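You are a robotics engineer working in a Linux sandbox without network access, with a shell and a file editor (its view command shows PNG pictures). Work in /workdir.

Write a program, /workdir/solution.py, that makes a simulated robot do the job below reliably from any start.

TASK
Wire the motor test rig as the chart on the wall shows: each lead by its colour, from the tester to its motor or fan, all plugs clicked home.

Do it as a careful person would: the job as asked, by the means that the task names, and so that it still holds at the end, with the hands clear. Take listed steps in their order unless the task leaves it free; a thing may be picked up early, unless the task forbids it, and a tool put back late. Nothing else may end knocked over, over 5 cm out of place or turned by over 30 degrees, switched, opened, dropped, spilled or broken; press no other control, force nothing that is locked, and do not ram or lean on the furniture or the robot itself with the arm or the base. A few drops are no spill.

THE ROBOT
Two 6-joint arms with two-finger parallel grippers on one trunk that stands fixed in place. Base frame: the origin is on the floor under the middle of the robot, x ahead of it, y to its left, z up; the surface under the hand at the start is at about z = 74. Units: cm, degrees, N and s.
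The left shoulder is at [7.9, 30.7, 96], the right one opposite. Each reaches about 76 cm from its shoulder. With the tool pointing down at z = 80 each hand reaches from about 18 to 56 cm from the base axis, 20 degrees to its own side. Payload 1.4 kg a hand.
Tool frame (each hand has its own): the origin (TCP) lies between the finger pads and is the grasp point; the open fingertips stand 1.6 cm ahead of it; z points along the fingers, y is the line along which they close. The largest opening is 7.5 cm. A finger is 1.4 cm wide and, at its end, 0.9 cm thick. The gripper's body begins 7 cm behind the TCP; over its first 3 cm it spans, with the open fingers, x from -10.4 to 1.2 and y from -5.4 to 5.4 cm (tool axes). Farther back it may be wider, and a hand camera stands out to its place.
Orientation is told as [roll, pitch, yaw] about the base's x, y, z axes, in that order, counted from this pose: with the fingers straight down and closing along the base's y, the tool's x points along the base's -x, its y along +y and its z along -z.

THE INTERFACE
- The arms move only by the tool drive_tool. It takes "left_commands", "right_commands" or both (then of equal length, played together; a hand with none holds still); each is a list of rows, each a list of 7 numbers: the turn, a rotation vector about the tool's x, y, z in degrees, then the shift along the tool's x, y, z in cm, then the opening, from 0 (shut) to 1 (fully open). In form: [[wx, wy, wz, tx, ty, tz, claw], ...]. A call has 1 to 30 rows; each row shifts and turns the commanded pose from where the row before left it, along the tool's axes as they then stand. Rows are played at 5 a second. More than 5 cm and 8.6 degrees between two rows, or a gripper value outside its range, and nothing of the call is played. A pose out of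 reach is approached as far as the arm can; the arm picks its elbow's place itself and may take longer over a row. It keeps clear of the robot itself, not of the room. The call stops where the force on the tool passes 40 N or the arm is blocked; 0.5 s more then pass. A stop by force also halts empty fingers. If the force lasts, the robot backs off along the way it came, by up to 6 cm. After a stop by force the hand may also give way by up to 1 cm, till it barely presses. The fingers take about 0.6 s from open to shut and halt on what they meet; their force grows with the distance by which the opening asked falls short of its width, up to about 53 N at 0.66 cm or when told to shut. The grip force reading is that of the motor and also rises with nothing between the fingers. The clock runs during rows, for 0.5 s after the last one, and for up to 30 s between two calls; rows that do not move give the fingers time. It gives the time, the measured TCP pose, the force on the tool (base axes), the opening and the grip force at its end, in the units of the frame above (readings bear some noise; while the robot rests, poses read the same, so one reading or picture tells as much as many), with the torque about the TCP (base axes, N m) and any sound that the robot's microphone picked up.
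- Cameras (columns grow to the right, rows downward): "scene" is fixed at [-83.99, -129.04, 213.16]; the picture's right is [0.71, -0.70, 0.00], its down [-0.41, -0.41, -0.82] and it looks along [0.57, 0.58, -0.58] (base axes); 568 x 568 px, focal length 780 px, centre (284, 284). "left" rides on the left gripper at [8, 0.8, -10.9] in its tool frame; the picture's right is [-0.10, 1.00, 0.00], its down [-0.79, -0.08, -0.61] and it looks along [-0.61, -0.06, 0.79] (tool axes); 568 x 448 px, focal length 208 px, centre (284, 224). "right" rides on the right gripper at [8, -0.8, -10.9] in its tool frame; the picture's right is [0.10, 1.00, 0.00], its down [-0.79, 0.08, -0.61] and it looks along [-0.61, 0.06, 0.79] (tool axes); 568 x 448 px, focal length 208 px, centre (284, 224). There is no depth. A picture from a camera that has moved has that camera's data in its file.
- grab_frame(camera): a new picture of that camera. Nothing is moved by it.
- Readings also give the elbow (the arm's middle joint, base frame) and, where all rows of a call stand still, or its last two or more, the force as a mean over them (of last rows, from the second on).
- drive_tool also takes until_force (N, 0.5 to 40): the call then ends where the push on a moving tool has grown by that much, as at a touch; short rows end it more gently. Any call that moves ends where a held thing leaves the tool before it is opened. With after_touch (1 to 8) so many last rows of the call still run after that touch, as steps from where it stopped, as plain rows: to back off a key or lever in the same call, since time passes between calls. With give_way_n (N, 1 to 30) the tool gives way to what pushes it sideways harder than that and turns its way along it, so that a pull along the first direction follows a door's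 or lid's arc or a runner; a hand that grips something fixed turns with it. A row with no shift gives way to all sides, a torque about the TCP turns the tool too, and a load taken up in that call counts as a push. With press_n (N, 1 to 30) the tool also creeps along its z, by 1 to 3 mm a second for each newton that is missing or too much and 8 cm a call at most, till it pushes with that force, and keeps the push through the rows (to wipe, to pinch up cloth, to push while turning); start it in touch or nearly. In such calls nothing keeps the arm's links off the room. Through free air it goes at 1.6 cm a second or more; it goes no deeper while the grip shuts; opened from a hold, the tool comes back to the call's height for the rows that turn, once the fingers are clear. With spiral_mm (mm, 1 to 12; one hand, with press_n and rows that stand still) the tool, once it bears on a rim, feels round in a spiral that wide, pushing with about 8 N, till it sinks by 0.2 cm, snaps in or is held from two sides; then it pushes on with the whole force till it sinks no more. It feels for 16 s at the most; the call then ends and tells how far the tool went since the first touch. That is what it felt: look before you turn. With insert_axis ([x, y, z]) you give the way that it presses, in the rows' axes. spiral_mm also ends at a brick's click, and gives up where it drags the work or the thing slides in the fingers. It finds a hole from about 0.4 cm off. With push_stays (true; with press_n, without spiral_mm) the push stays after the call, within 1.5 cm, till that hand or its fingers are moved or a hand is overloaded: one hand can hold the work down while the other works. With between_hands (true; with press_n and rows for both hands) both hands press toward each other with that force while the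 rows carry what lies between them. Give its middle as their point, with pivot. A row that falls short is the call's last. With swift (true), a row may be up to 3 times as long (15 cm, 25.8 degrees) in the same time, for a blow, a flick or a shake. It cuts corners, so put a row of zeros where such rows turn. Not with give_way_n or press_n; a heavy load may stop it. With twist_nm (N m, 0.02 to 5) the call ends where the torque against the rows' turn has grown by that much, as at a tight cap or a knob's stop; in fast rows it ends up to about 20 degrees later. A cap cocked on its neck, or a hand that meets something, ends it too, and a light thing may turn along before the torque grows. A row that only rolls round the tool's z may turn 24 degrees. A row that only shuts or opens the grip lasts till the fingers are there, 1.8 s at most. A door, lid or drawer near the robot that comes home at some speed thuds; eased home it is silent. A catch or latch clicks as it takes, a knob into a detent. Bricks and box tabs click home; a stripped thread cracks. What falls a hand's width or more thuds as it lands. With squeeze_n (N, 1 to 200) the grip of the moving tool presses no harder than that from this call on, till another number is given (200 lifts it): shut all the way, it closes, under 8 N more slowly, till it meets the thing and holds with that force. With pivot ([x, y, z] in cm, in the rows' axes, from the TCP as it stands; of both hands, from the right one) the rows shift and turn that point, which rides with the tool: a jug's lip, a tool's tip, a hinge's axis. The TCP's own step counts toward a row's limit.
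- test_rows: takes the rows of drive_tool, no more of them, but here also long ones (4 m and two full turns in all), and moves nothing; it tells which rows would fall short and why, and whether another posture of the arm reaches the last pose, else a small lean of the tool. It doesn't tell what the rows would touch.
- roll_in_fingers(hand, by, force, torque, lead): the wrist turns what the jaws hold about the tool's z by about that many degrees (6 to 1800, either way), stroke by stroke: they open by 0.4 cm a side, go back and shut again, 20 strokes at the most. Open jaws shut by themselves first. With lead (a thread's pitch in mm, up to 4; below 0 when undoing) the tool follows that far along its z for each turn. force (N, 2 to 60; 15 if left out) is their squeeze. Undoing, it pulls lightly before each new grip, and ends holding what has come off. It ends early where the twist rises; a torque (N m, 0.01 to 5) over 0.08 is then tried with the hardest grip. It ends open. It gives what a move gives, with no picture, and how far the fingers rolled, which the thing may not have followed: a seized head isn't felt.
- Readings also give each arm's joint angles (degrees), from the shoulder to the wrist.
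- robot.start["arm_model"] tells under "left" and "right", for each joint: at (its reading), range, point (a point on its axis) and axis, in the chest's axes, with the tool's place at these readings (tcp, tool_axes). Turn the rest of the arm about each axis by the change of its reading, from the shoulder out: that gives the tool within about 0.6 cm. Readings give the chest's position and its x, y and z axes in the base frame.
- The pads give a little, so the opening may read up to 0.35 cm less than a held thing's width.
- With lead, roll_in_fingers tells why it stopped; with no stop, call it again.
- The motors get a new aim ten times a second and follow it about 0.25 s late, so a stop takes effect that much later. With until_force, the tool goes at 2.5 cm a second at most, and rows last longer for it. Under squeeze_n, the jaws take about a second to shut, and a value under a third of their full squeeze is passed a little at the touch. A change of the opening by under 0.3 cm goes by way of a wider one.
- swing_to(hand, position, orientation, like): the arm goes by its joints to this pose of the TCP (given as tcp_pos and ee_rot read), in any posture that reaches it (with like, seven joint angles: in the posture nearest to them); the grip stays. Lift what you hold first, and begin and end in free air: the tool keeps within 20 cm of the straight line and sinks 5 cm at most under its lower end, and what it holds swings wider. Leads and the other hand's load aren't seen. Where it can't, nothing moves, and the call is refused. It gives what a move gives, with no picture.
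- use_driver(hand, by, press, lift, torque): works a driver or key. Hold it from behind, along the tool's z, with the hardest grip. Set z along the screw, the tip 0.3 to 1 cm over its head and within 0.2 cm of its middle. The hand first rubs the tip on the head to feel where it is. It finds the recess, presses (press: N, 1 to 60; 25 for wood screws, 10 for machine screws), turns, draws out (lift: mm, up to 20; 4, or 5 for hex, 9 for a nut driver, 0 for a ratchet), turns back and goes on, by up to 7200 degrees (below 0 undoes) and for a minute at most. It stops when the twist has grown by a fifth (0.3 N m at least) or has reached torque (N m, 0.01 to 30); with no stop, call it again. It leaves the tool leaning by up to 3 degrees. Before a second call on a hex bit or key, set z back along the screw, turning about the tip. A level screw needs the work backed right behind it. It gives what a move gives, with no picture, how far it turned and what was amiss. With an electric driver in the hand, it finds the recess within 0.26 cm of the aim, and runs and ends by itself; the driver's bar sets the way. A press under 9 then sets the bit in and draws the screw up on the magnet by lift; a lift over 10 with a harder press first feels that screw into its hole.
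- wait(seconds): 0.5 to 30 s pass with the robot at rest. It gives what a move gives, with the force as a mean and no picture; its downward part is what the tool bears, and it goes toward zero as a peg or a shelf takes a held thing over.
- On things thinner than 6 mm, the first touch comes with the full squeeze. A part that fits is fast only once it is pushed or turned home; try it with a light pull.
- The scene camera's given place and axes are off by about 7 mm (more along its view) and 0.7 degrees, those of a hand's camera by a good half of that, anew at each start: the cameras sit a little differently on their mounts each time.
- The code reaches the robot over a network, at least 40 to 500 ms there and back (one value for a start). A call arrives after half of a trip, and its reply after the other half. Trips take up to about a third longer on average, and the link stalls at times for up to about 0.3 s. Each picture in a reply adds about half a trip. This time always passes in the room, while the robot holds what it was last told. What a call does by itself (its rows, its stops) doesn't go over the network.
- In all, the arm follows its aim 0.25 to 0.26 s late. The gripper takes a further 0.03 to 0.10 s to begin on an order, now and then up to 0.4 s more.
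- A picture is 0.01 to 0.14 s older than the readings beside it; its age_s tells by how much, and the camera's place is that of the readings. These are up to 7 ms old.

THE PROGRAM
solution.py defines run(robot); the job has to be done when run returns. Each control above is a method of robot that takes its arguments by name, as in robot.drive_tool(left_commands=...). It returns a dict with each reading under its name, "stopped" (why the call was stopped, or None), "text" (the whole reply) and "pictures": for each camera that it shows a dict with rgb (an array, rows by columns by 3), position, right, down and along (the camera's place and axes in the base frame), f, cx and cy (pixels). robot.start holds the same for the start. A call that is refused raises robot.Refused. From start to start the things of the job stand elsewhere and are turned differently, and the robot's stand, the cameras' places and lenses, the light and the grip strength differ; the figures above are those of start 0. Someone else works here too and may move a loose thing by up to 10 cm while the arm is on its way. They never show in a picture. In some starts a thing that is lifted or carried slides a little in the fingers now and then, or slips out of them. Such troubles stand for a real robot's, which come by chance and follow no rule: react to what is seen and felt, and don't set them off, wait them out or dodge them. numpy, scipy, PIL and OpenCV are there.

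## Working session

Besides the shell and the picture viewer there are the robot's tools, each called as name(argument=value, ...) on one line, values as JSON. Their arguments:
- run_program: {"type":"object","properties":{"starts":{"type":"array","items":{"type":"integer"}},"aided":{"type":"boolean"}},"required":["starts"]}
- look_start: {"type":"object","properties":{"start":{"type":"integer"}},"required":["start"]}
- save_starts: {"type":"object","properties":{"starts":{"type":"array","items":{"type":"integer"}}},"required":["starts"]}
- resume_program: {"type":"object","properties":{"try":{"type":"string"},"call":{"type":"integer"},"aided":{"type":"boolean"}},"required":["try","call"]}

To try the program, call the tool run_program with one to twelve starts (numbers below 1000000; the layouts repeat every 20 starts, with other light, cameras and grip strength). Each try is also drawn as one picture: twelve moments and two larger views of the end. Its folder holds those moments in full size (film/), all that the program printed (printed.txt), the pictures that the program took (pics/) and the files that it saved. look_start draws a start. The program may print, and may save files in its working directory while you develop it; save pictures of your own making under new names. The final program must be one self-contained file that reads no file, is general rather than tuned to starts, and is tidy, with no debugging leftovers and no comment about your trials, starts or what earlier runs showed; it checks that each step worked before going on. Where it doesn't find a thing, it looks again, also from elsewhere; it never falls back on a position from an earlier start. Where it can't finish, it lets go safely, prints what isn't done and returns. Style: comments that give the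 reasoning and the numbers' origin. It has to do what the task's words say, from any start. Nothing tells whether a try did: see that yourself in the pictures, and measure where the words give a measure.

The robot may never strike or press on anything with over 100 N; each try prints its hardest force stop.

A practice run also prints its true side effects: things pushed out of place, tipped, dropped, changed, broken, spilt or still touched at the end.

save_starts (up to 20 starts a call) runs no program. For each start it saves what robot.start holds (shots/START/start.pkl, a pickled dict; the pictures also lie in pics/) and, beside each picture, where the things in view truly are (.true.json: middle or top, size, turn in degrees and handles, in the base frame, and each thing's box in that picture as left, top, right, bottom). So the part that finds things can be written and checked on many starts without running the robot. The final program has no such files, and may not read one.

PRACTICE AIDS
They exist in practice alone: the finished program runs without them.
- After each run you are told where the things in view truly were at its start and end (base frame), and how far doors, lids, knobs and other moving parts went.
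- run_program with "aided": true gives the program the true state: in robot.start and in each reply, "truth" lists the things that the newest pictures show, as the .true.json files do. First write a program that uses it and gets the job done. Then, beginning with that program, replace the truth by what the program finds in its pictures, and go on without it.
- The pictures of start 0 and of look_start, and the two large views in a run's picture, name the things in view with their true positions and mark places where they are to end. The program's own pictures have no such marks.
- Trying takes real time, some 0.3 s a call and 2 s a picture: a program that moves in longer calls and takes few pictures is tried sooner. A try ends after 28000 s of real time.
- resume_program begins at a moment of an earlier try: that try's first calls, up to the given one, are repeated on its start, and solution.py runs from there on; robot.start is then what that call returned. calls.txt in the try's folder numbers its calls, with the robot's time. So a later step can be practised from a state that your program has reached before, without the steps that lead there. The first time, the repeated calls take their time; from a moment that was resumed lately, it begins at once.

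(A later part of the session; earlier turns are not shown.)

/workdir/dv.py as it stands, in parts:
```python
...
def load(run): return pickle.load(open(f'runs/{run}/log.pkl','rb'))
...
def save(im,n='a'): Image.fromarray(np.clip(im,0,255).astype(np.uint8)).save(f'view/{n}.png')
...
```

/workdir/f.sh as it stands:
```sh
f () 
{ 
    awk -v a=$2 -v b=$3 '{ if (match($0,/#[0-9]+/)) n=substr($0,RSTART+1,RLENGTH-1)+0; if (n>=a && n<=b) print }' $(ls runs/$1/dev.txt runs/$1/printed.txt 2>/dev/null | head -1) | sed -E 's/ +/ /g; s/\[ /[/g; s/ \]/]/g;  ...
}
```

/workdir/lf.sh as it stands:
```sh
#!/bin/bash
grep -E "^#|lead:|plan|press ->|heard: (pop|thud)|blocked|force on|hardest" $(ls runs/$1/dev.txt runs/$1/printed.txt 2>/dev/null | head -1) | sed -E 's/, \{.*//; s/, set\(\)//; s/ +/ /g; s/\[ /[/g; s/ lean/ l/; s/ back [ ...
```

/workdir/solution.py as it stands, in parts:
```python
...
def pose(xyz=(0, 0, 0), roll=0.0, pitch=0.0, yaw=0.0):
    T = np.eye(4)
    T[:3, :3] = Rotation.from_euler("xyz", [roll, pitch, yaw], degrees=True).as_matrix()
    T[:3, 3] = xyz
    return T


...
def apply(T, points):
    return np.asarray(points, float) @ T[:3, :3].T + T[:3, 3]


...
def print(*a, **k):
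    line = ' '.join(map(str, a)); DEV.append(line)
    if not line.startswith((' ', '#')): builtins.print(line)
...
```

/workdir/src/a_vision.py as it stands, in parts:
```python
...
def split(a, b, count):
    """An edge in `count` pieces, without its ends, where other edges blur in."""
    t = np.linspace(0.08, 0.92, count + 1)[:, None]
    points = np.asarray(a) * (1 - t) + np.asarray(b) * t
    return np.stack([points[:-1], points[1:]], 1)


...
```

```bash
cd /workdir && for s in 38 33; do echo "=== $s"; ./lf.sh 020_start$s 100 | tr '\n' ' ' | sed 's/PLAN/\nP/g; s/  */ /g'; echo; done
```

```text
=== 38
 
P ('blue', -36) caught rw wr_ awkward 0s #16 hoist <right blue [-12 -12 -3] [1 -1 -9] l 40> -36 
P ('red', 37) caught rw wr_ awkward 0s #46 hoist <left red [-14 -1 -3] [-0 1 -9] l 40> 37 
P ('blue', -36) caught awkward 0s #78 hoist <right blue [-11 -27 -3] [-0 0 -2] l 40> -36 
P ('white', -5) caught awkward w 0s #110 hoist <right white [-4 -2 -3] [-0 -1 6] l 40> -5 
P ('white', None) caught awkward 0s #142 plug_in <right white [-12 -2 -3] [-1 0 20] l 50> ('tester', 'FAN') OK 
P ('white', None) caught awkward 0s #176 plug_in <right white [-4 -10 -3] [-0 -0 6] l 50> ('load', 'FAN') OK 
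P ('blue', None) caught awkward 0s #208 plug_in <right blue [-8 -32 -3] [-0 -0 -14] l 50> ('load', 'Z') OK 
P ('blue', None) caught awkward 0s #239 plug_in <right blue [-9 -35 -3] [2 -2 -55] l 50> ('tester', 'Z') OK 
P ('yellow', None) caught awkward 0s #268 plug_in <left yellow [-10 5 -3] [-1 -0 9] l 50> ('tester', 'E') OK 
P ('yellow', None) caught awkward 0s #296 plug_in <right yellow [-10 10 -3] [-2 -0 48] l 50> ('load', 'E') OK 
P ('green', None) caught awkward 0s #322 plug_in <left green [-11 19 -3] [-1 -1 20] l 50> ('tester', 'Y') OK 
P ('green', None) caught awkward 0s #347 plug_in <left green [-12 22 -3] [-2 0 65] l 50> ('load', 'Y') OK 
P ('red', None) caught awkward 0s #371 shift <left red [-8 40 -3] [0 -0 -17] l 20> 40 
P ('red', None) caught awkward 0s #388 shift <left red [-8 40 -3] [0 0 -11] l 20> 40 
P ('red', None) caught awkward 0s #405 shift <left red [-8 40 -3] [0 0 -10 ] l 20> 40 
P ('red', None) caught awkward 0s #422 shift <left red [-8 40 -3] [0 0 -12] l 20> 40 
P ('red', None) caught awkward 0s #439 shift <left red [-8 40 -3] [1 -0 -9] l 20> 40 
P ('red', None) caught awkward 0s #456 shift <left red [-8 40 -3] [0 0 -9 ] l 20> 40 
P ('red', None) caught awkward 0s #473 shift <left red [-8 40 -3] [0 0 -6] l 20> 40 
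P ('red', None) caught awkward 0s #490 shift <left red [-8 40 -3] [0 0 -7] l 20> 40 
P ('red', None) caught awkward 0s #507 shift <left red [-8 40 -3] [0 0 -7] l 20> 40 
P ('red', None) caught awkward 0s #524 shift <left red [-8 40 -3] [0 0 -7] l 20> 40 
P ('red', None) caught awkward 0s #541 shift <left red [-8 40 -3 ] [0 0 -6] l 20> 40 
P ('red', None) caught awkward 0s #558 shift <left red [-8 40 -3] [0 0 -7 ] l 20> 40 
P ('red', None) caught awkward 0s #575 shift <left red [-8 40 -3 ] [1 -0 -6 ] l 20> 40 
P ('red', None) caught awkward 0s #592 shift <left red [-8 40 -3] [0 0 -7] l 20> 40 
P ('red', None) caught awkward 0s #609 shift <left red [-8 40 -3] [0 0 -6] l 20> 40 
P ('red', None) caught awkward 0s #626 shift <left red [-8 40 -3] [0 0 -4] l 20> 40 
P ('red', None) caught awkward 0s #643 shift <left red [-8 40 -3] [0 1 -8] l 20> 40 
P ('red', None) caught awkward 0s #660 shift <left red [-8 40 -3 ] [0 0 -7] l 20> 40 
P ('red', None) caught awkward 0s #677 shift <left red [-8 40 -3] [0 0 -8] l 20> 40 
P ('red', None) caught awkward 0s #694 shift <left red [-8 40 -3] [0 0 -5] l 20> 40 
P ('red', None) caught awkward 0s #711 shift <left red [-8 40 -3] [0 -0 -10] l 20> 40 
P ('red', None) caught awkward 0s #728 shift <left red [-8 40 -3] [0 -0 -7] l 20> 40 
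P ('red', None) caught awkward 0s #745 shift <left red [-8 40 -3] [0 0 -7] l 20> 40 
P ('red', None) caught awkward 0s #762 shift <left red [-8 40 -3] [0 0 -7] l 20> 40 
P ('red', None) caught awkward 0s #779 shift <left red [-8 40 -3] [0 0 -6] l 20> 40 
P ('red', None) caught awkward 0s #796 shift <left red [-8 40 -3] [1 0 -6] l 20> 40 
P ('red', None) caught awkward 0s #813 shift <left red [-8 40 -3] [0 0 -6] l 20> 40 
P ('red', None) caught awkward 0s #830 shift <left red [-8 40 -3] [0 0 -4] l 20> 40 
P ('red', None) caught awkward 0s #847 shift <left red [-8 40 -3] [1 0 -5] l 20> 40 
P ('red', None) caught awkward 0s #864 shift <left red [-8 40 -3] [0 -0 -6] l 20> 40 
P ('red', None) caught awkward 0s #881 shift <left red [-8 40 -3] [0 0 -8] l 20> 40 
P ('red', None) caught awkward 0s #898 shift <left red [-8 40 -3] [0 0 -6] l 20> 40 
P ('red', None) caught awkward 0s #917 plug_in <left red [-10 33 -3] [-0 -0 -8] l 50> ('load', 'X') OK 
P ('red', None) caught awkward 0s #943 plug_in <left red [-6 39 -3] [1 -0 40] l 50> ('tester', 'X') OK 
P None caught awkward 0s #966 inspect 
=== 33
 
P ('green', 31) caught br rb awkward rgbw 1s #17 hoist <left green [-13 20 -3] [1 2 -18] l 0> 31 
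P ('green', 31) caught br rb yg_ awkward rgbw 1s #47 hoist <left green [-7 28 -4] [2 -0 55] l 40> 31 
P ('blue', -36) caught br rb awkward rgbw 1s !! no plug is within reach 
P ('blue', -36) caught br rb awkward rgbw 1s !! no plug is within reach 
P ('blue', -36) caught br rb awkward rgbw 1s !! no plug is within reach 
P ('white', -36) caught br rb awkward rgbw 1s #101 hoist <right white [-5 6 -3] [-1 -1 11 ] l 40> -36 
P ('blue', -23) caught br rb_ awkward rgb 0s !! no plug is within reach 
P ('blue', -23) caught br rb_ awkward rgb 0s !! no plug is within reach 
P ('red', 8) caught br rb_ awkward rgb 0s #153 hoist <right red [-5 -12 -3 ] [-1 0 19] l 40> 8 
P ('red', 8) caught awkward rgb 0s #184 hoist <left red [-3 5 -3 ] [2 -1 35] l 40> 8 
P ('red', 8) caught awkward rgb 0s #215 hoist <left red [-3 4 -3] [-2 -1 24] l 40> 8 
P ('green', 30) caught awkward rgb 0s #246 hoist <left green [-3 27 -3] [-0 -0 19] l 40> 30 
P ('green', 30) caught yg_ awkward rgb 0s #279 hoist <left green [-3 26 -4 ] [-0 -1 17] l 40> 30 
P ('green', 31) caught yg_ awkward rgb 0s #310 hoist <left green [-3 26 -3 ] [-0 -0 19] l 40> 31 
P ('blue', -23) caught awkward rgb 0s !! no plug is within reach 
P ('blue', -23) caught awkward rgb 0s !! no plug is within reach 
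P ('red', 8) caught awkward rgb 0s #361 hoist <left red [-10 11 -3] [-1 -0 44] l 20> 8 
P ('white', -34) caught awkward gb 0s #394 hoist <right white [-5 -32 -3] [-1 -2 -13] l 40> -34 { #399 stopped in row 2 (right hand): the force on the tool passed its limit at 40 N} !! the hand didn't get down to the plug 
P ('white', -34) caught awkward rgb 0s #410 hoist <right white [-4 -35 -3] [-0 -2 -4] l 40> -34 !! the fingers rest on something 
P ('white', -34) caught awkward gb 0s #428 shift <right white [-5 -32 -3] [-2 -1 -18] l 40> -27 
P ('white', -36) caught awkward gb 0s #453 hoist <right white [-4 -27 -2] [-3 -1 0] l 40> -36 
P ('white', -35) caught awkward gbw 0s #486 hoist <right white [-8 -38 -3] [-4 -2 -35] l 20> -35 
P ('blue', -23) caught awkward gbw 0s !! no plug is within reach 
P ('white', -36) caught awkward gbw 0s #528 hoist <right white [-7 -34 -3] [-3 -1 13] l 20> -36 
P ('blue', -23) caught awkward gbw 0s #562 shift <right blue [-15 -20 -3 ] [4 -0 -27] l -9> -14 
P ('blue', -23) caught awkward gbw 0s #589 hoist <right blue [-11 -14 -3] [-2 3 22] l 0> -23 
P ('red', 8) caught awkward rgbw 0s #623 hoist <right red [-6 7 -3] [-3 -1 45] l 40> 8 
P ('yellow', 18) caught awkward rgbw 0s #656 hoist <right yellow [-4 15 -3] [3 -2 1 ] l 40> 18 
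P ('yellow', 19) caught awkward rgbyw 0s #689 hoist <right yellow [-4 14 -3] [3 -1 12] l 40> 19 
P ('yellow', 20) caught gy_ awkward rgbyw 0s #722 hoist <right yellow [-4 15 -3] [3 -1 14] l 40> 20 
P ('blue', None) caught gy_ awkward rgbyw 0s #755 shift <right blue [-9 -19 -3] [-3 3 29] l 20> -14 
P ('blue', None) caught gy_ awkward rgbyw 0s #782 plug_in <right blue [-5 -24 -3] [-0 -0 16] l 50> ('load', 'Z') OK 
P ('blue', None) caught gy_ awkward rgbyw 0s !! no plug is within reach 
P ('blue', None) caught gy_ awkward rgbyw 0s !! no plug is within reach 
P ('blue', None) caught gy_ awkward rgbyw 0s !! no plug is within reach 
P ('yellow', -23) caught gy_ awkward rgbyw 0s #854 hoist <right yellow [-3 16 -3] [3 -1 13] l 40> -23 
P ('yellow', -23) caught awkward rgyw 0s #890 hoist <right yellow [-3 -26 -3] [-2 -2 5] l 40> -23 
P ('red', None) caught awkward rgw 0s #923 plug_in <right red [-3 5 -3] [-1 -0 32] l 50> ('tester', 'X') OK 
P ('red', None) caught awkward rgw 0s #960 shift <right red [-8 13 -3] [-1 -0 20] l 20> 21 
P ('red', None) caught awkward gw 0s #988 plug_in <left red [-5 22 -4] [-0 -1 31] l 50> ('load', 'X') OK 
P ('green', None) caught awkward gw 0s #1030 plug_in <left green [-3 27 -4] [-0 -2 19] l 50> ('load', 'Y') OK 
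P ('green', None) caught awkward w 0s #1075 shift <left green [-8 33 -4] [-1 -1 44] l 20> 25 
P ('green', None) caught awkward w 0s #1104 plug_in <left green [-5 27 -4] [-0 -2 27] l 50> ('tester', 'Y') OK 
P ('blue', None) caught awkward w 0s #1140 plug_in <right blue [-4 -11 -3] [1 -2 -6] l 50> ('tester', 'Z') OK 
P ('yellow', None) caught awkward w 0s #1177 plug_in <right yellow [-4 -19 -2] [0 -1 10] l 50> ('tester', 'E') OK 
P ('yellow', None) caught awkward w 0s #1211 plug_in <right yellow [-3 -25 -3] [3 -2 -43] l 50> ('load', 'E') OK 
P ('white', None) caught awkward w 0s #1245 shift <right white [-6 -33 -3 ] [-2 -4 24] l 20> -27 
P ('white', None) caught awkward w 0s #1270 plug_in <right white [-8 -27 -2] [-1 -2 57] l 50> ('tester', 'FAN') OK 
P ('white', None) caught awkward 0s #1300 plug_in <right white [-10 -23 -3] [1 1 -70] l 50> ('load', 'FAN') OK 
P None caught awkward 0s #1323 inspect 
```

```bash
cd /workdir && for s in 37 34 20 29 31 32 35 36 25; do echo "=== $s"; ./lf.sh 020_start$s 100 | grep -E "!!| no|shift|tug|pop|thud|block" ; done; python3 ps.py 020 | tail -2
```

```text
=== 37
  #218 plug_in <left yellow [-5 9 -3] [-1 -2 18] l 50> ('tester', 'E') { #228 stopped in row 21 (left hand): the force on the tool passed its limit at 42 N} !! the hand was stopped on its way
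  #273 plug_in <right yellow [-5 -8 -3] [-1 4 -0] l 50> ('load', 'E') { #299 stopped in row 10 (right hand): the arm was blocked (hand on something outside); the commanded} no OK
  #345 plug_in <left green [-7 16 -3] [-1 -0 29] l 50> ('tester', 'Y') { #355 stopped in row 18 (left hand): the force on the tool passed its limit at 46 N} !! the hand was stopped on its way { #359 stopped in row 5 (left hand): the force on the tool passed its limit at 54 N} { #360 stopped in row 2 (left hand): the force on the tool changed by as much as was asked (hand on t}
  #426 shift <left red [-7 29 -3] [-0 0 -7] l 20> 22
  #470 plug_in <left red [-3 20 -3] [-1 -0 25 ] l 50> ('tester', 'X') { #475 heard: pop} OK
  #508 tug <left red [-6 22 -3] [0 0 26] l 30> [-4 -2 -0 ]
=== 34
  #209 plug_in <left yellow [-9 5 -3] [-2 -1 9] l 50> ('tester', 'E') { #219 heard: thud, thud | stopped in row 12 (left hand): the held thing left the tool; the commanded} !! the plug slipped out
  #254 tug <right yellow [-19 -1 -3] [0 0 53] l 30> [-4 -5 -0 ]
  #344 shift <left red [-9 39 -3] [87 3 -5] l 20> 39
  #361 shift <left red [-8 40 -3] [0 0 -4] l 20> 40
  #378 shift <left red [-8 40 -3] [1 0 -5] l 20> 40
  #395 shift <left red [-8 40 -3] [0 -0 -7] l 20> 40
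  #412 shift <left red [-8 40 -3] [0 0 -7] l 20> 40
  #429 shift <left red [-8 40 -3] [1 -0 -0] l 20> 40
  #446 shift <left red [-8 40 -3] [0 0 -5] l 20> 40
  #463 shift <left red [-8 40 -3 ] [0 0 -6] l 20> 40
  #480 shift <left red [-8 40 -3] [1 -0 -4] l 20> 40
  #497 shift <left red [-8 40 -3] [0 0 -5] l 20> 40
  #514 shift <left red [-8 40 -3] [0 -0 -4] l 20> 40
  #531 shift <left red [-8 40 -3] [1 0 -4] l 20> 40
=== 20
  #250 plug_in <right yellow [-5 10 -3] [1 -1 31] l 50> ('load', 'E') no OK
  #368 plug_in <left red [-10 28 -3] [-0 -0 -4] l 50> ('load', 'X') { #390 stopped in row 8 (left hand): the arm was blocked; the commanded pose is now the measured one} no OK
  #485 plug_in <right white [-10 -31 -2] [0 -1 -61] l 50> ('load', 'FAN') { #507 stopped in row 9 (right hand): the arm was blocked (hand on something outside); the commanded } no { #521 stopped in row 11 (right hand): the arm was blocked (hand on something outside); the commanded} no { #535 stopped in row 8 (right hand): the arm was blocked; the commanded pose is now the measured one} no { #549 stopped in row 7 (right hand): the arm was blocked; the commanded pose is now the measured one} no !! the plug didn't click home
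=== 29
  #235 tug <left green [-15 17 -3] [0 0 15] l -10> [-6 -1 -0 ]
  #256 tug <left yellow [-9 18 -3] [0 0 -73] l 30> [-2 6 0 ]
  #273 tug <left yellow [-7 24 -3] [0 0 72] l 30> [2 6 0 ]
  #292 tug <left yellow [-5 30 -3] [0 0 71] l 30> [2 6 0 ]
=== 31
  #140 shift <right blue [-12 -38 -3] [0 -1 -27] l 20> -38
  #398 shift <left red [-10 30 -3] [90 -2 59] l 20> 22
=== 32
=== 35
  #374 plug_in <left red [-9 37 -3] [-2 -1 38] l 50> ('tester', 'X') no OK
=== 36
  #152 shift <right blue [-12 -38 -3] [0 -1 -28] l 20> -38
  #345 shift <left red [-8 34 -3 ] [0 -0 -6] l 20> 34
=== 25
  #338 shift <left red [-5 42 -3] [0 -0 -8] l 20> 42
  #355 shift <left red [-7 38 -3] [90 1 5] l 20> 30
  #372 shift <left red [-5 42 -3] [0 -1 13] l 20> 42
l y0 -0.04 0.06 y1 -0.05 0.1 z1 0.04 held y -0.02 yaw 0.03
r y0 0.04 0.07 y1 0.08 0.09 z1 0.03 held y 0.01 yaw -0.05
```

```bash
cd /workdir && . ./f.sh; f 020_start38 366 390 | grep -v "look \|check_hold\|follow" | cut -c1-200; echo; f 020_start34 338 362 | grep -v "look \|check_hold\|follow" | cut -c1-200; echo; f 020_start37 218 232 | cut -c1-200;  f 020_start37 345 362 | cut -c1-200; f 020_start37 466 510 | grep -v "look \|check_hold\|seated.*True, True"| cut -c1-200
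```

```text
 #366 press -> True tip [0.82 14.82 0.05]
 #370 survey -> 1 views r(-11,34,-23 s0.6) r(-8,40,-18 s0.4)
 #370 plan -> ('red', None) caught awkward 0s
 ways plug 3.3 l y34 l50.0 loadX | 3.8 l y34 l50.0 testerX | 5.0 l y40 l50.0 loadX | 5.8 l y40 l50.0 testerX
 ways shift 5.5 l y34 l20 | 5.6 l y34 l40 | 5.7 l y34 l20 | 5.7 l y34 l20 
 ways shift 2.6 l y40 l20 | 2.7 l y40 l40 | 2.8 l y40 l20 | 2.8 l y40 l20 
#371 t648 shift <left red [-8.27 40.21 -3.99] [0.4 -0.6 -17.8] s0.39 lean 20 back 0.5 turn 0> 40.20799607031955
 #379 pick -> held [-0.05 0. -0.29] [0. 0.1 0.] width 1.47
 #380 arc -> top 4 end [-8.8 40.2 -3.25] [0. -0.1 0.]
 #387 survey -> 1 views r(-11,34,-17 s0.6) r(-8,40,-12 s0.6)
 #387 plan -> ('red', None) caught awkward 0s
 ways plug 3.1 l y34 l50.0 loadX | 3.6 l y34 l50.0 testerX | 5.0 l y40 l50.0 loadX | 5.8 l y40 l50.0 testerX
 ways shift 5.3 l y34 l20 | 5.4 l y34 l40 | 5.4 l y34 l20 | 5.4 l y34 l20 
 ways shift 2.6 l y40 l20 | 2.7 l y40 l40 | 2.8 l y40 l20 | 2.8 l y40 l20 
#388 t673 shift <left red [-8.47 40.47 -3.92] [0.8 0.8 -11.6] s0.60 lean 20 back 0.5 turn 0> 40.47298739590997

 #338 heard: snap
 #339 press -> True tip [0.77 14.59 0.1]
 #343 survey -> 1 views r(-11,32,-22 s0.6) r(-9,40,-5 SIDE s0.2)
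 #343 plan -> ('red', None) caught awkward r 0s
 ways plug 9.3 l y32 l50.0 loadX | 9.8 l y32 l50.0 testerX
 ways shift 11.5 l y32 l20 | 11.6 l y32 l40 | 11.7 l y32 l20 | 11.7 l y32 l20 
 ways shift 2.2 l y40 l20 | 2.3 l y40 l40 | 2.3 l y40 l20 | 2.4 l y40 l0 
#344 t598 shift <left red [-9.1 39.94 -3.33] [87. 3. -5.5] s0.23 lean 20 back 0.5 turn 0> 39.93966232560377
 #352 pick -> held [0.04 0. -0.24] [0. 0.1 0.] width 1.45
 #353 arc -> top 4 end [-8.8 40.2 -3.24] [-0.3 0.1 0.]
 #360 survey -> 1 views r(-11,32,-21 s0.6) r(-9,40,-5 s0.6)
 #360 plan -> ('red', None) caught awkward 0s
 ways plug 3.1 l y32 l50.0 loadX | 3.6 l y32 l50.0 testerX | 5.0 l y40 l50.0 loadX | 5.6 l y40 l50.0 testerX
 ways shift 5.3 l y32 l20 | 5.4 l y32 l40 | 5.5 l y32 l20 | 5.5 l y32 l20 
 ways shift 2.6 l y40 l20 | 2.7 l y40 l40 | 2.7 l y40 l20 | 2.7 l y40 l20 
#361 t623 shift <left red [-8.59 40.32 -3.85] [0.8 0.3 -4.5] s0.59 lean 20 back 0.5 turn 0> 40.32010597868363

#218 t332 plug_in <left yellow [-5.49 9.72 -3.45] [-1.4 -2. 18.7] s0.65 lean 50.0 back 1.8 turn 0> ('tester', 'E')
 #220 follow yellow [-5.55 9.74 -3.4] [-0.6 0.2 18.3] s0.77 rel [-1.61 -0.06 9.43] TRUE [35.4, 10.9, 74.6] yaw 20 tilt 90
 #220 follow yellow [-5.49 9.75 -3.44] [-1.2 0.1 18.2] s0.77 rel [-1.66 -0.06 9.47] TRUE [35.4, 10.9, 74.6] yaw 20 tilt 90
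 #222 follow yellow [-5.39 9.78 -3.44] [-0.3 -1. 19.9] s0.70 rel [-1.76 0.11 2.82] TRUE [35.4, 10.9, 74.6] yaw 20 tilt 90
 #224 follow yellow [-5.17 9.86 -3.42] [-0.2 -0.3 20.2] s0.66 rel [-1.88 0.17 0.92] TRUE [35.4, 10.9, 74.6] yaw 20 tilt 90
 #226 pick -> held [-0.11 0. 0.08] [0. 0.5 0.] width 1.45
 #227 arc -> top 16 end [-4.1 -3.7 2.] [0. 0. 0.]
 #228 stopped in row 21 (left hand): the force on the tool passed its limit at 42 N (the readings are from after the stop) (hand on the robot's body); the commanded pose is now the measured 
yellow lead: the hand was stopped on its way
 #229 arc -> top 7 end [-5.6 -7.9 -3.12] [-2.1 5.3 0.]
#345 t522 plug_in <left green [-7.69 16.37 -3.61] [-1.5 -0.3 29.1] s0.73 lean 50.0 back 1.8 turn 0> ('tester', 'Y')
 #347 follow green [-7.47 16.67 -3.68] [-0.4 -0.7 29.] s0.69 rel [-1.87 -0.21 9.51] TRUE [33.1, 17.7, 74.6] yaw 31 tilt 90
 #347 follow green [-7.45 16.68 -3.7] [0.2 -0.8 29.1] s0.69 rel [-1.9 -0.21 9.53] TRUE [33.1, 17.7, 74.6] yaw 31 tilt 90
 #349 follow green [-7.41 16.68 -3.49] [-0.5 -0.7 27.5] s0.63 rel [-2.01 0.11 2.91] TRUE [33.1, 17.7, 74.6] yaw 31 tilt 90
 #351 follow green [-7.8 16.52 -3.4] [-1.7 -0.1 27.9] s0.70 rel [-1.57 -0.05 0.96] TRUE [33.1, 17.7, 74.6] yaw 31 tilt 90
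 #353 pick -> held [-0.09 0. 0.03] [0. 0.2 0.] width 1.45
 #354 arc -> top 16 end [-4.1 3.7 2.] [0. 0. 0.]
 #355 stopped in row 18 (left hand): the force on the tool passed its limit at 46 N (the readings are from after the stop) (hand on the robot's body); the commanded pose is now the measured 
green lead: the hand was stopped on its way
 #356 TEST left hand would fall short: row 3, 4, 5, 6 (row 3: the arm would meet the robot's body; short by 1.3 cm and 1.
 #357 TEST left hand would fall short: row 3, 4, 5, 6 (row 3: the arm would meet the robot's body; short by 1.2 cm and 1.
 #358 arc -> top 6 end [-7.2 5.1 -3.21] [-0.6 1.6 0.]
 #359 stopped in row 5 (left hand): the force on the tool passed its limit at 54 N (the readings are from after the stop) (hand on the robot's body); the commanded pose is now the measured o
 #360 stopped in row 2 (left hand): the force on the tool changed by as much as was asked (hand on the robot's body); the commanded pose now lies on the row's line, as far along as the tool 
 #469 survey -> 1 views r(-4,21,25 s0.6)
 #469 plan -> ('red', None) caught awkward 0s
 ways plug 2.8 l y21 l50.0 testerX | 3.9 r y21 l50.0 testerX
 ways shift 
#470 t688 plug_in <left red [-3.63 20.63 -3.32] [-1.1 -0.3 25.] s0.57 lean 50.0 back 1.8 turn 0> ('tester', 'X')
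 #472 follow red [-3.37 20.67 -3.5] [-0.9 -0.5 23.8] s0.73 rel [-1.83 -0. 9.51] TRUE [37.4, 21.9, 74.6] yaw 25 tilt 90
 #472 follow red [-3.43 20.64 -3.45] [-0.9 -0.3 23.8] s0.73 rel [-1.76 -0.01 9.46] TRUE [37.4, 21.9, 74.6] yaw 25 tilt 90
 #474 follow red [-3.25 20.7 -3.46] [-0.6 -1.3 23.] s0.70 rel [-1.77 -0.07 3.] TRUE [37.4, 21.9, 74.6] yaw 25 tilt 90
 #475 heard: pop
 #476 follow red [-3.27 20.77 -3.42] [-0.9 -0.3 23.] s0.59 rel [-1.62 -0.04 1.15] TRUE [37.4, 21.8, 74.6] yaw 26 tilt 90
 #478 follow red [-3.4 20.6 -3.42] [-0.2 -0.5 23.1] s0.57 rel [-1.58 -0.05 1.14] TRUE [37.4, 21.8, 74.6] yaw 26 tilt 90
 #480 pick -> held [-0.18 0. -0.16] [0. 0.6 0.] width 1.45
 #481 TEST left hand would fall short: row 6 (row 6: the arm would meet the robot's body; short by 2.3 cm and 0.0 degrees
 #482 TEST left hand would fall short: row 6 (row 6: the arm would meet the robot's body; short by 2.3 cm and 0.0 degrees
 #483 arc -> top 4 end [-4.1 7.41 2.] [0. 0. 0.]
 #492 heard: snap
 #493 press -> True tip [0.75 7.36 0.12]
#495 t718 inspect
 #497 seated -> (('load', 'X'), False, True, [(-0.13, 0.26, 0.0), (-0.73, 0.32, 0.0)])
 #507 survey -> 2 views r(-2,25,24 s0.4)
 #507 plan -> ('red', None) caught awkward r 0s
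 ways plug 
 ways shift 
#508 t737 tug <left red [-6.14 22.62 -3.45] [0. 0. 26.8] s0.00 lean 30 back 0.7 turn 0> [-4.46 -2.25 -0.]
```

```bash
cd /workdir && python3 - <<'EOF'
import glob
from PIL import Image,ImageDraw
items=[('020_start38',370),('020_start34',253),('020_start34',343),('020_start37',217),('020_start37',344),('020_start37',425),('020_start37',469),('020_start37',507),('020_start29',234),('020_start29',255),('020_start29',272),('020_start29',310),('020_start25',337),('020_start25',354),('020_start25',371)]
w,h=600,214
im=Image.new('RGB',(w*3,h*((len(items)+2)//3)))
for k,(run,n) in enumerate(items):
    fs=sorted((int(f.split('_')[-1][:-4]),f) for f in glob.glob(f'runs/{run}/map_*.png')); n,f=[p for p in fs if p[0]<=n][-1]
    a=Image.open(f).resize((w,h),Image.LANCZOS); d=ImageDraw.Draw(a); d.text((4,4),run+' '+str(n),fill=(255,255,0))
    for y in (22.2,14.8,7.4,3.7,0,-3.7,-7.4,-14.8,-21.3,-27.9): d.line([((48-y)/94*w,0),((48-y)/94*w,6)],fill=(255,0,255),width=3)
    im.paste(a,((k%3)*w,(k//3)*h))
im.save('view/a.png')
EOF
```

```text
(no output)
```

View /workdir/view/a.png

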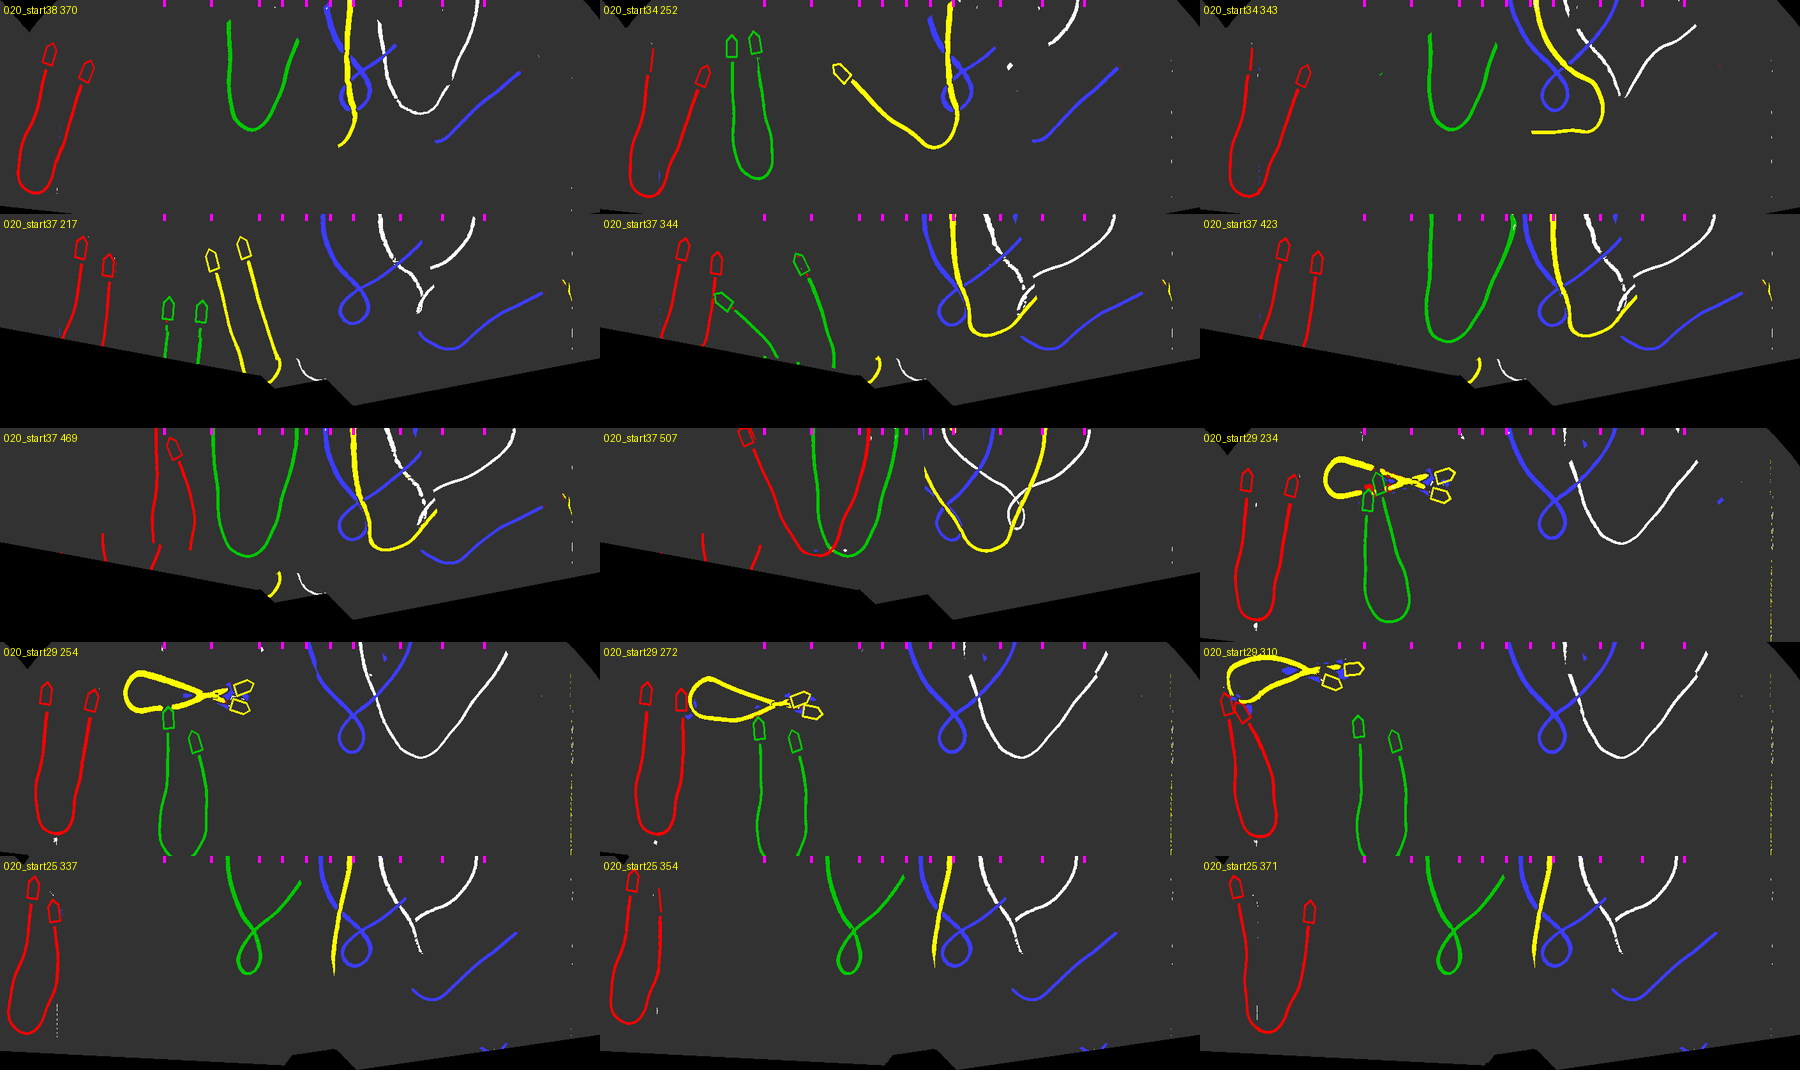

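```bash
cd /workdir && ls shots/17 shots/17/pics; cat exp6.py | head -40; grep -l "robot's body" exp*.py runs/*/printed.txt | head; python3 -c "
from PIL import Image
a=Image.open('shots/17/pics/000_scene.png').convert('RGB').resize((1136,1136),Image.LANCZOS); a.save('view/a.png')"
```

```text
shots/17:
pics
start.pkl

shots/17/pics:
000_left.json
000_left.png
000_left.true.json
000_right.json
000_right.png
000_right.true.json
000_scene.json
000_scene.png
000_scene.true.json

COMPLIANCE = np.array([0.72]*3 + [5.7]*3)
def loaded(arm, tool, point, force):
    angles, _ = arm.estimate.angles(arm, tool)
    T, J = arm.chain.forward(angles)
    F = arm.estimate.rig[:3, 0] * force
    lever = arm.estimate.rig[:3, :3] @ (point - tool[:3, 3])
    torque = (np.degrees(J[:3].T @ F) + J[3:].T @ np.cross(lever, F)) / 100
    return arm.chain.forward(angles + COMPLIANCE * torque)[0]
def report(job, arm, tag, socket):
    arm.picture(); T = arm.tool @ job.held[1]
    c = [t for t in arm.robot.truth if t['name'] == job.held[0] + ' plug']
    t = min(c, key=lambda t: np.linalg.norm(t['centre'] - T[:3, 3] - (50.9, 1.23, 78.05)))
    P = pose(np.array(t['centre']) - (50.9, 1.23 + SOCKETS[socket][0], 78.05), pitch=90 - t['tilt'], yaw=t['yaw'] + 90)
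    r = [l for l in LOG if l['name'] == 'drive_tool'][-1]['r']
    print('  EXP', tag, 'read tip', apply(T, (TIP, 0, 0)) - (0, SOCKETS[socket][0], 0), 'pitch %.1f yaw %.1f' % (dip(T), heading(T)), 'TRUE tip', apply(P, (TIP, 0, 0)), 90 - t['tilt'], t['yaw'] + 90, 'F', r[arm.side + '_wrist_force'], r.get('heard'))
def trial(job, arm, socket, dy, dz, taken, full):
    print('EXP TRIAL', arm.side, socket, dy, dz)
    tool = lambda gap, k=1: shifted(at_socket(socket, gap), (0, dy * k, dz * k)) @ inv(job.held[1])
    arm.go(tool(2.0), step=1.5)
    for gap in (1.2, 0.7, 0.4):
        job.check_hold(arm, taken); arm.nudge(tool(gap))
    report(job, arm, 'start', socket)
    off = arm.command @ inv(arm.read)
    tip = np.array([0, SOCKETS[socket][0], 0])
    for gap in (-0.2, -0.6):
        arm.go_read(off @ arm.read_for(tool(gap)), step=0.15)
        report(job, arm, 'gap %s' % gap, socket)
    before = arm.heard['snap']
    for F in (3, 6, 10, 14, 19, 24)[:6 if full else 1]:
        arm.go_read(off @ loaded(arm, tool(-0.8, 0), tip, F), step=0.3, turn=1.0)
        report(job, arm, 'F %s' % F, socket)
        if arm.heard['snap'] > before: break
    arm.go_read(off @ loaded(arm, tool(-0.6, 0), tip, 0), step=0.6, turn=2.0)
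    report(job, arm, 'relaxed', socket)
    if arm.heard['snap'] > before:
        before = arm.heard['pop']
        for F in (5, 9, 13, 18, 24, 30):
            arm.go_read(off @ loaded(arm, tool(-0.4, 0), tip, -F), step=0.4, turn=1.5)
            report(job, arm, 'F %s' % -F, socket)
runs/009_start1/printed.txt
runs/015_start13/printed.txt
runs/017_start10/printed.txt
runs/017_start13/printed.txt
runs/019_start3/printed.txt
runs/019_start6/printed.txt
runs/019_start7/printed.txt
```

View /workdir/view/a.png

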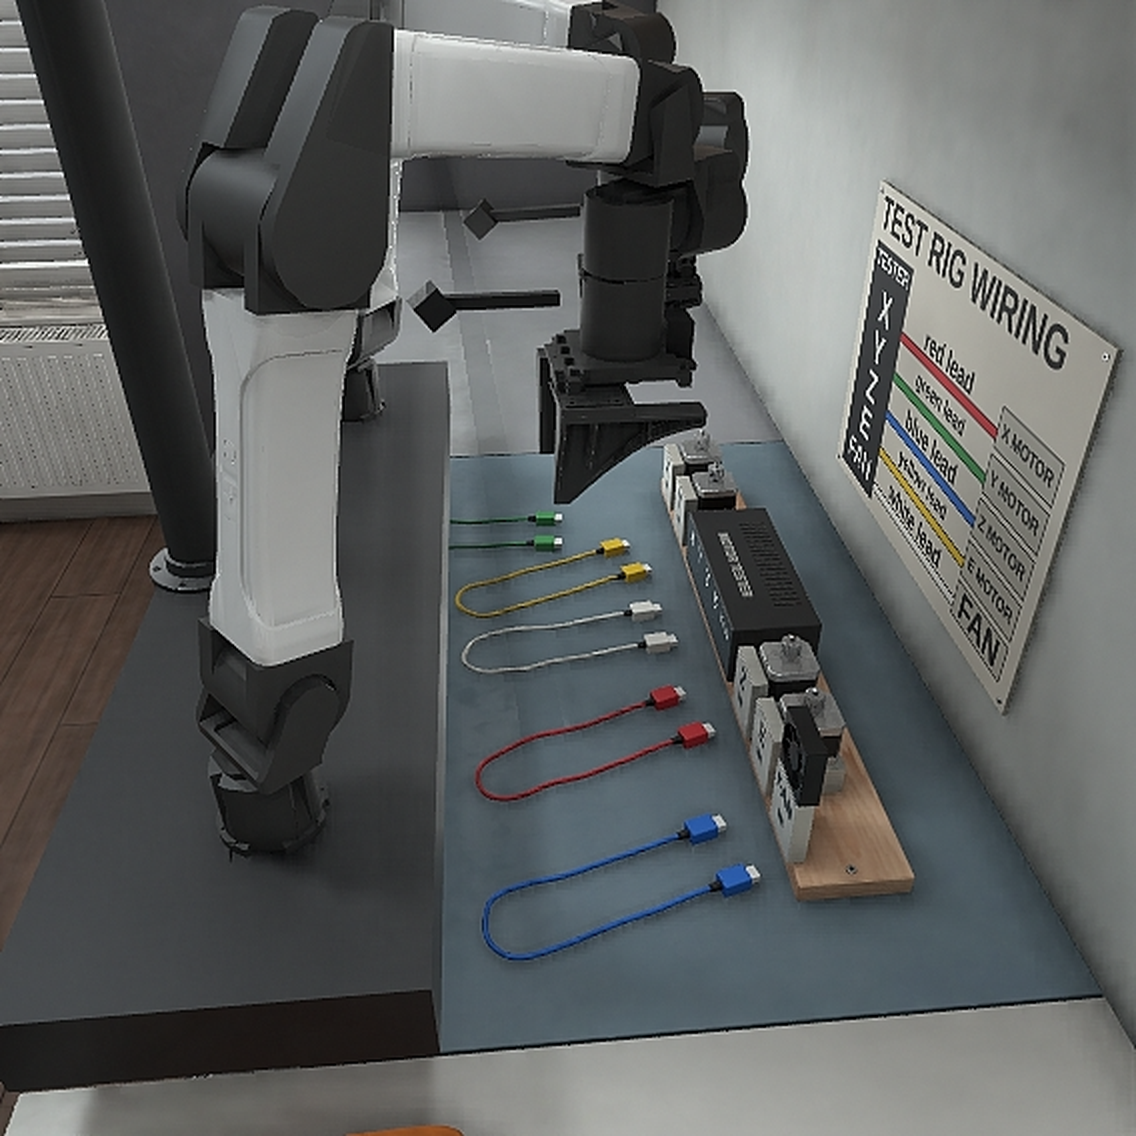

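```bash
cd /workdir && python3 - <<'EOF'
import json,pickle,numpy as np
from scipy.optimize import least_squares
import solution as S
j=json.load(open('shots/17/pics/000_scene.json')); print(j)
C=np.array(j['position']); R=np.array([j['right'],j['down'],j['along']]); f=j['f']
def px(p): c=R@(np.array(p)-C); return (c[:2]/c[2]*f+284)*2
r=least_squares(lambda v:np.r_[px((v[0],v[1],v[2]))-(447,362),px((v[0],-v[1],v[2]))-(432,990),px((v[0],-v[1],v[3]))-(440,1052)],[16,45,87,80]); print(r.x,r.fun)
L=pickle.load(open('runs/020_start37/log.pkl','rb'))
for l in L:
    if l['n'] in (228,355,359,360) :
        r=l['r']; T=S.pose(r['left_tcp_pos'],*r['left_ee_rot'])@S.DOWN
        print(l['n'],r['left_tcp_pos'],r['left_ee_rot'],r['left_wrist_force'],'cam',S.apply(T,(8,.8,-10.9)),'minx',S.apply(T,S.HAND_POINTS)[:,0].min())
    if l['n'] in (224,351): print(l['x'][:4],l['x'][4:10], 'true-base', (S.pose(l['x'][:3],yaw=l['x'][3])@l['tool'])[:3,3], [k['r']['left_tcp_pos'] for k in L if k['n']==l['n']-1])
EOF
```

```text
{'position': [21.18, -76.13, 135.98], 'right': [0.9952, -0.0977, 0.0], 'down': [-0.055, -0.5599, -0.8267], 'along': [0.0808, 0.8228, -0.5626], 'f': 505.6, 'cx': 284.0, 'cy': 284.0, 'age_s': 0.092}
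[17.1  43.25 86.41 80.43] [-5.42 -0.07  1.3   0.16  1.12 -0.14]
[41.75 -0.25 78.32 -2.43] [ 2.52 -0.8   0.36 -5.09 -0.22 -4.09] true-base [35.16  9.41 75.83] [[34.78, 11.58, 74.88]]
228 [31.77, -2.8, 83.36] [-1.0, -41.8, -1.7] [1.1, 0.0, 6.7] cam [18.59 -1.42 86.14] minx 16.77806045073799
[41.7  -0.22 78.27 -2.42] [ 2.53 -0.81  0.41 -5.08 -0.15 -4.1 ] true-base [33.21 15.9  75.83] [[32.55, 18.03, 74.96]]
355 [32.34, 5.09, 84.0] [1.0, -44.9, -0.9] [0.8, 1.9, 4.3] cam [18.98  5.91 86.08] minx 17.275294256563043
359 [31.87, 4.3, 82.98] [-5.3, -40.7, 0.9] [0.9, -0.2, 8.5] cam [18.75  5.9  85.94] minx 16.933606892100137
360 [31.82, 4.2, 82.98] [-5.9, -40.4, 1.1] [0.8, 0.3, 1.2] cam [18.72  5.87 85.99] minx 16.89696202629682
```

```bash
cd /workdir && . ./f.sh; f 020_start33 76 100 | grep -v "look \|check_hold\|follow" | cut -c1-220; f 020_start33 555 564 | grep -v "look \|check_hold\|follow" | cut -c1-220;  f 020_start33 808 853 | grep -v "look \|check_hold\|follow" | cut -c1-220; f 020_start33 392 426 | cut -c1-260
```

```text
 #83 survey -> 3 views r(-8,-8,19 s0.8) r(-6,-13,20 s0.7) g(-3,28,19 s0.5) g(-8,33,22 s0.4) b(-15,-20,-33 s0.6) b(-18,-25,-31 s0.5) y(-4,16,6 s0.6) y(-5,21,6 s0.5) w(-6,7,11 s0.7) w(-5,1,11 
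 #83 plan -> ('blue', -36) caught br rb awkward rgbw 1s
 ways hoist 
 ways shift 
 ways shift 
blue lead: no plug is within reach
 #91 survey -> 3 views r(-6,-13,19 s0.8) r(-8,-8,19 s0.8) g(-3,28,19 s0.5) g(-8,33,23 s0.4) b(-15,-20,-33 s0.4) b(-18,-25,-32 s0.4) y(-4,16,6 s0.6) y(-5,21,5 s0.5) w(-5,1,12 s0.7) w(-6,7,11 
 #91 plan -> ('blue', -36) caught br rb awkward rgbw 1s
 ways hoist 
 ways shift 
 ways shift 
blue lead: no plug is within reach
 #99 survey -> 3 views r(-6,-13,20 s0.8) r(-8,-8,20 s0.8) g(-3,28,19 s0.5) g(-8,33,23 s0.4) b(-15,-20,-33 s0.5) b(-18,-25,-32 s0.5) y(-4,16,5 s0.6) y(-5,21,6 s0.5) w(-5,1,11 s0.7) w(-6,7,11 
 #99 plan -> ('white', -36) caught br rb awkward rgbw 1s
 ways hoist 0.2 r y7 l40 | 0.5 r y1 l40 
 #561 survey -> 5 views r(-9,11,43 s0.6) r(-7,8,46 s0.6) g(-4,28,19 s0.4) g(-9,33,32 s0.4) b(-18,-25,-33 s0.5) b(-15,-20,-27 s0.5) y(-4,16,4 s0.5) y(-5,21,4 s0.5) w(-6,-34,25 s0.4)
 #561 plan -> ('blue', -23) caught awkward gbw 0s
 ways hoist 
 ways shift 
 ways shift 2.7 r y-20 l-9 
#562 t1100 shift <right blue [-15.09 -20.37 -3.6] [4.5 -0.7 -27.4] s0.46 lean -9 back -0.6 turn 0> -14.76
 #817 survey -> 5 views r(-9,10,40 s0.6) r(-3,5,31 s0.6) g(-4,28,19 s0.4) g(-9,33,31 s0.4) b(-4,-12,-7 s0.6) y(-4,17,13 s0.5) y(-7,25,26 s0.4) w(-7,-34,25 s0.5)
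 #817 plan -> ('blue', None) caught gy_ awkward rgbyw 0s
 ways plug 
 ways shift 
blue lead: no plug is within reach
 #829 survey -> 5 views r(-9,10,40 s0.6) r(-4,5,32 s0.6) g(-4,28,19 s0.4) g(-9,33,31 s0.4) b(-4,-12,-8 s0.6) y(-4,17,13 s0.5) y(-7,25,26 s0.5) w(-7,-34,25 s0.5)
 #829 plan -> ('blue', None) caught gy_ awkward rgbyw 0s
 ways plug 
 ways shift 
blue lead: no plug is within reach
 #841 survey -> 5 views r(-9,10,41 s0.6) r(-3,5,31 s0.6) g(-4,28,19 s0.4) g(-9,33,32 s0.4) b(-4,-12,-5 s0.6) y(-4,17,14 s0.5) y(-7,25,26 s0.5) w(-7,-34,25 s0.5)
 #841 plan -> ('blue', None) caught gy_ awkward rgbyw 0s
 ways plug 
 ways shift 
blue lead: no plug is within reach
 #853 survey -> 5 views r(-9,10,41 s0.6) r(-3,5,31 s0.6) g(-4,28,19 s0.4) g(-9,34,32 s0.4) b(-4,-12,-7 s0.6) y(-4,17,13 s0.5) y(-7,25,27 s0.5) w(-6,-34,25 s0.5)
 #853 plan -> ('yellow', -23) caught gy_ awkward rgbyw 0s
 ways hoist 0.5 r y17 l40 | 0.8 r y25 l40 | 1.1 r y25 l20 
 #392 survey -> 4 views r(-9,12,43 s0.7) r(-6,8,46 s0.7) g(-4,28,19 s0.5) g(-9,33,33 s0.4) b(-15,-20,-27 s0.6) b(-18,-25,-32 s0.5) y(-5,21,5 s0.6) y(-4,15,5 s0.5) w(-5,-36,-3 s0.3) w(-5,-33,
 #392 plan -> ('white', -34) caught awkward gb 0s
 ways hoist 6.2 r y-33 l40 | 6.5 r y-36 l40 
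 ways shift 8.9 r y-36 l40 | 9.0 r y-36 l40 | 9.1 r y-36 l40 
 ways shift 9.7 r y-33 l40 | 9.8 r y-33 l40 | 9.9 r y-33 l40 
#394 t788 hoist <right white [-5.24 -32.88 -3.44] [-1.7 -2.3 -13.2] s0.28 lean 40 back 0.9 turn 0> -34
 #396 follow white [-6.2 -32.74 -2.59] [1.6 3.1 -14.3] s0.68 rel [-0.22 0.12 8.6] TRUE [35.7, -41.5, 74.6] yaw -15 tilt 89
 #396 follow white [-5.89 -32.8 -2.87] [0.4 2.2 -14.9] s0.65 rel [-0.54 0.09 8.88] TRUE [35.7, -41.5, 74.6] yaw -15 tilt 89
 #398 follow white [-5.89 -32.77 -3.15] [0.4 1.5 -15.4] s0.66 rel [-0.17 0.08 3.01] TRUE [35.7, -41.5, 74.6] yaw -15 tilt 89
 #399 stopped in row 2 (right hand): the force on the tool passed its limit at 40 N (the readings are from after the stop); the commanded pose is now the measured one
white lead: the hand didn't get down to the plug
 #408 survey -> 3 views r(-7,8,46 s0.6) r(-9,11,42 s0.6) g(-4,28,18 s0.4) g(-9,33,32 s0.4) b(-18,-25,-33 s0.6) b(-15,-20,-27 s0.6) y(-4,16,5 s0.5) y(-5,21,5 s0.5) w(-5,-36,-5 s0.4) w(-5,-33,
 #408 plan -> ('white', -34) caught awkward rgb 0s
 ways hoist 6.5 r y-36 l40 | 8.7 r y-33 l40 
 ways shift 8.9 r y-36 l40 | 9.0 r y-36 l40 | 9.1 r y-36 l40 
 ways shift 12.1 r y-33 l40 | 12.2 r y-33 l40 | 12.4 r y-33 l40 
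#410 t818 hoist <right white [-4.9 -35.91 -3.27] [-0.4 -2.7 -4.8] s0.44 lean 40 back 0.9 turn 0> -34
 #412 follow white [-5.48 -36.02 -2.87] [0.4 1.1 -5.4] s0.74 rel [-0.41 0.11 8.95] TRUE [36.2, -44.6, 74.6] yaw -6 tilt 90
 #412 follow white [-5.44 -36.03 -2.9] [-0.1 0.9 -5.7] s0.70 rel [-0.44 0.12 8.98] TRUE [36.2, -44.6, 74.6] yaw -6 tilt 90
 #414 follow white [-5.18 -36.03 -3.3] [-1.2 -0.2 -6.5] s0.68 rel [-0.42 0.2 3.09] TRUE [36.2, -44.6, 74.6] yaw -6 tilt 90
 #416 follow white [-5.38 -36.03 -3.29] [-0.9 -0.4 -6.4] s0.71 rel [0.38 0.06 1.95] TRUE [36.2, -44.6, 74.6] yaw -5 tilt 90
 #418 follow white [-5.28 -36.03 -3.32] [-0.7 -0.6 -5.3] s0.71 rel [0.47 0.01 1.96] TRUE [36.2, -44.6, 74.6] yaw -5 tilt 90
white lead: the fingers rest on something
 #426 survey -> 3 views r(-6,8,46 s0.6) r(-9,11,43 s0.6) g(-3,28,17 s0.4) g(-9,33,33 s0.4) b(-15,-20,-27 s0.6) b(-18,-25,-33 s0.6) y(-5,21,5 s0.5) y(-4,16,4 s0.5) w(-5,-33,-19 s0.4) w(-5,-36
 #426 plan -> ('white', -34) caught awkward gb 0s
 ways hoist 8.7 r y-33 l40 | 8.9 r y-36 l40 
 ways shift 6.4 r y-33 l40 | 12.1 r y-33 l40 | 12.2 r y-33 l40 
 ways shift 11.3 r y-36 l40 | 11.4 r y-36 l40 | 11.5 r y-36 l40 
```

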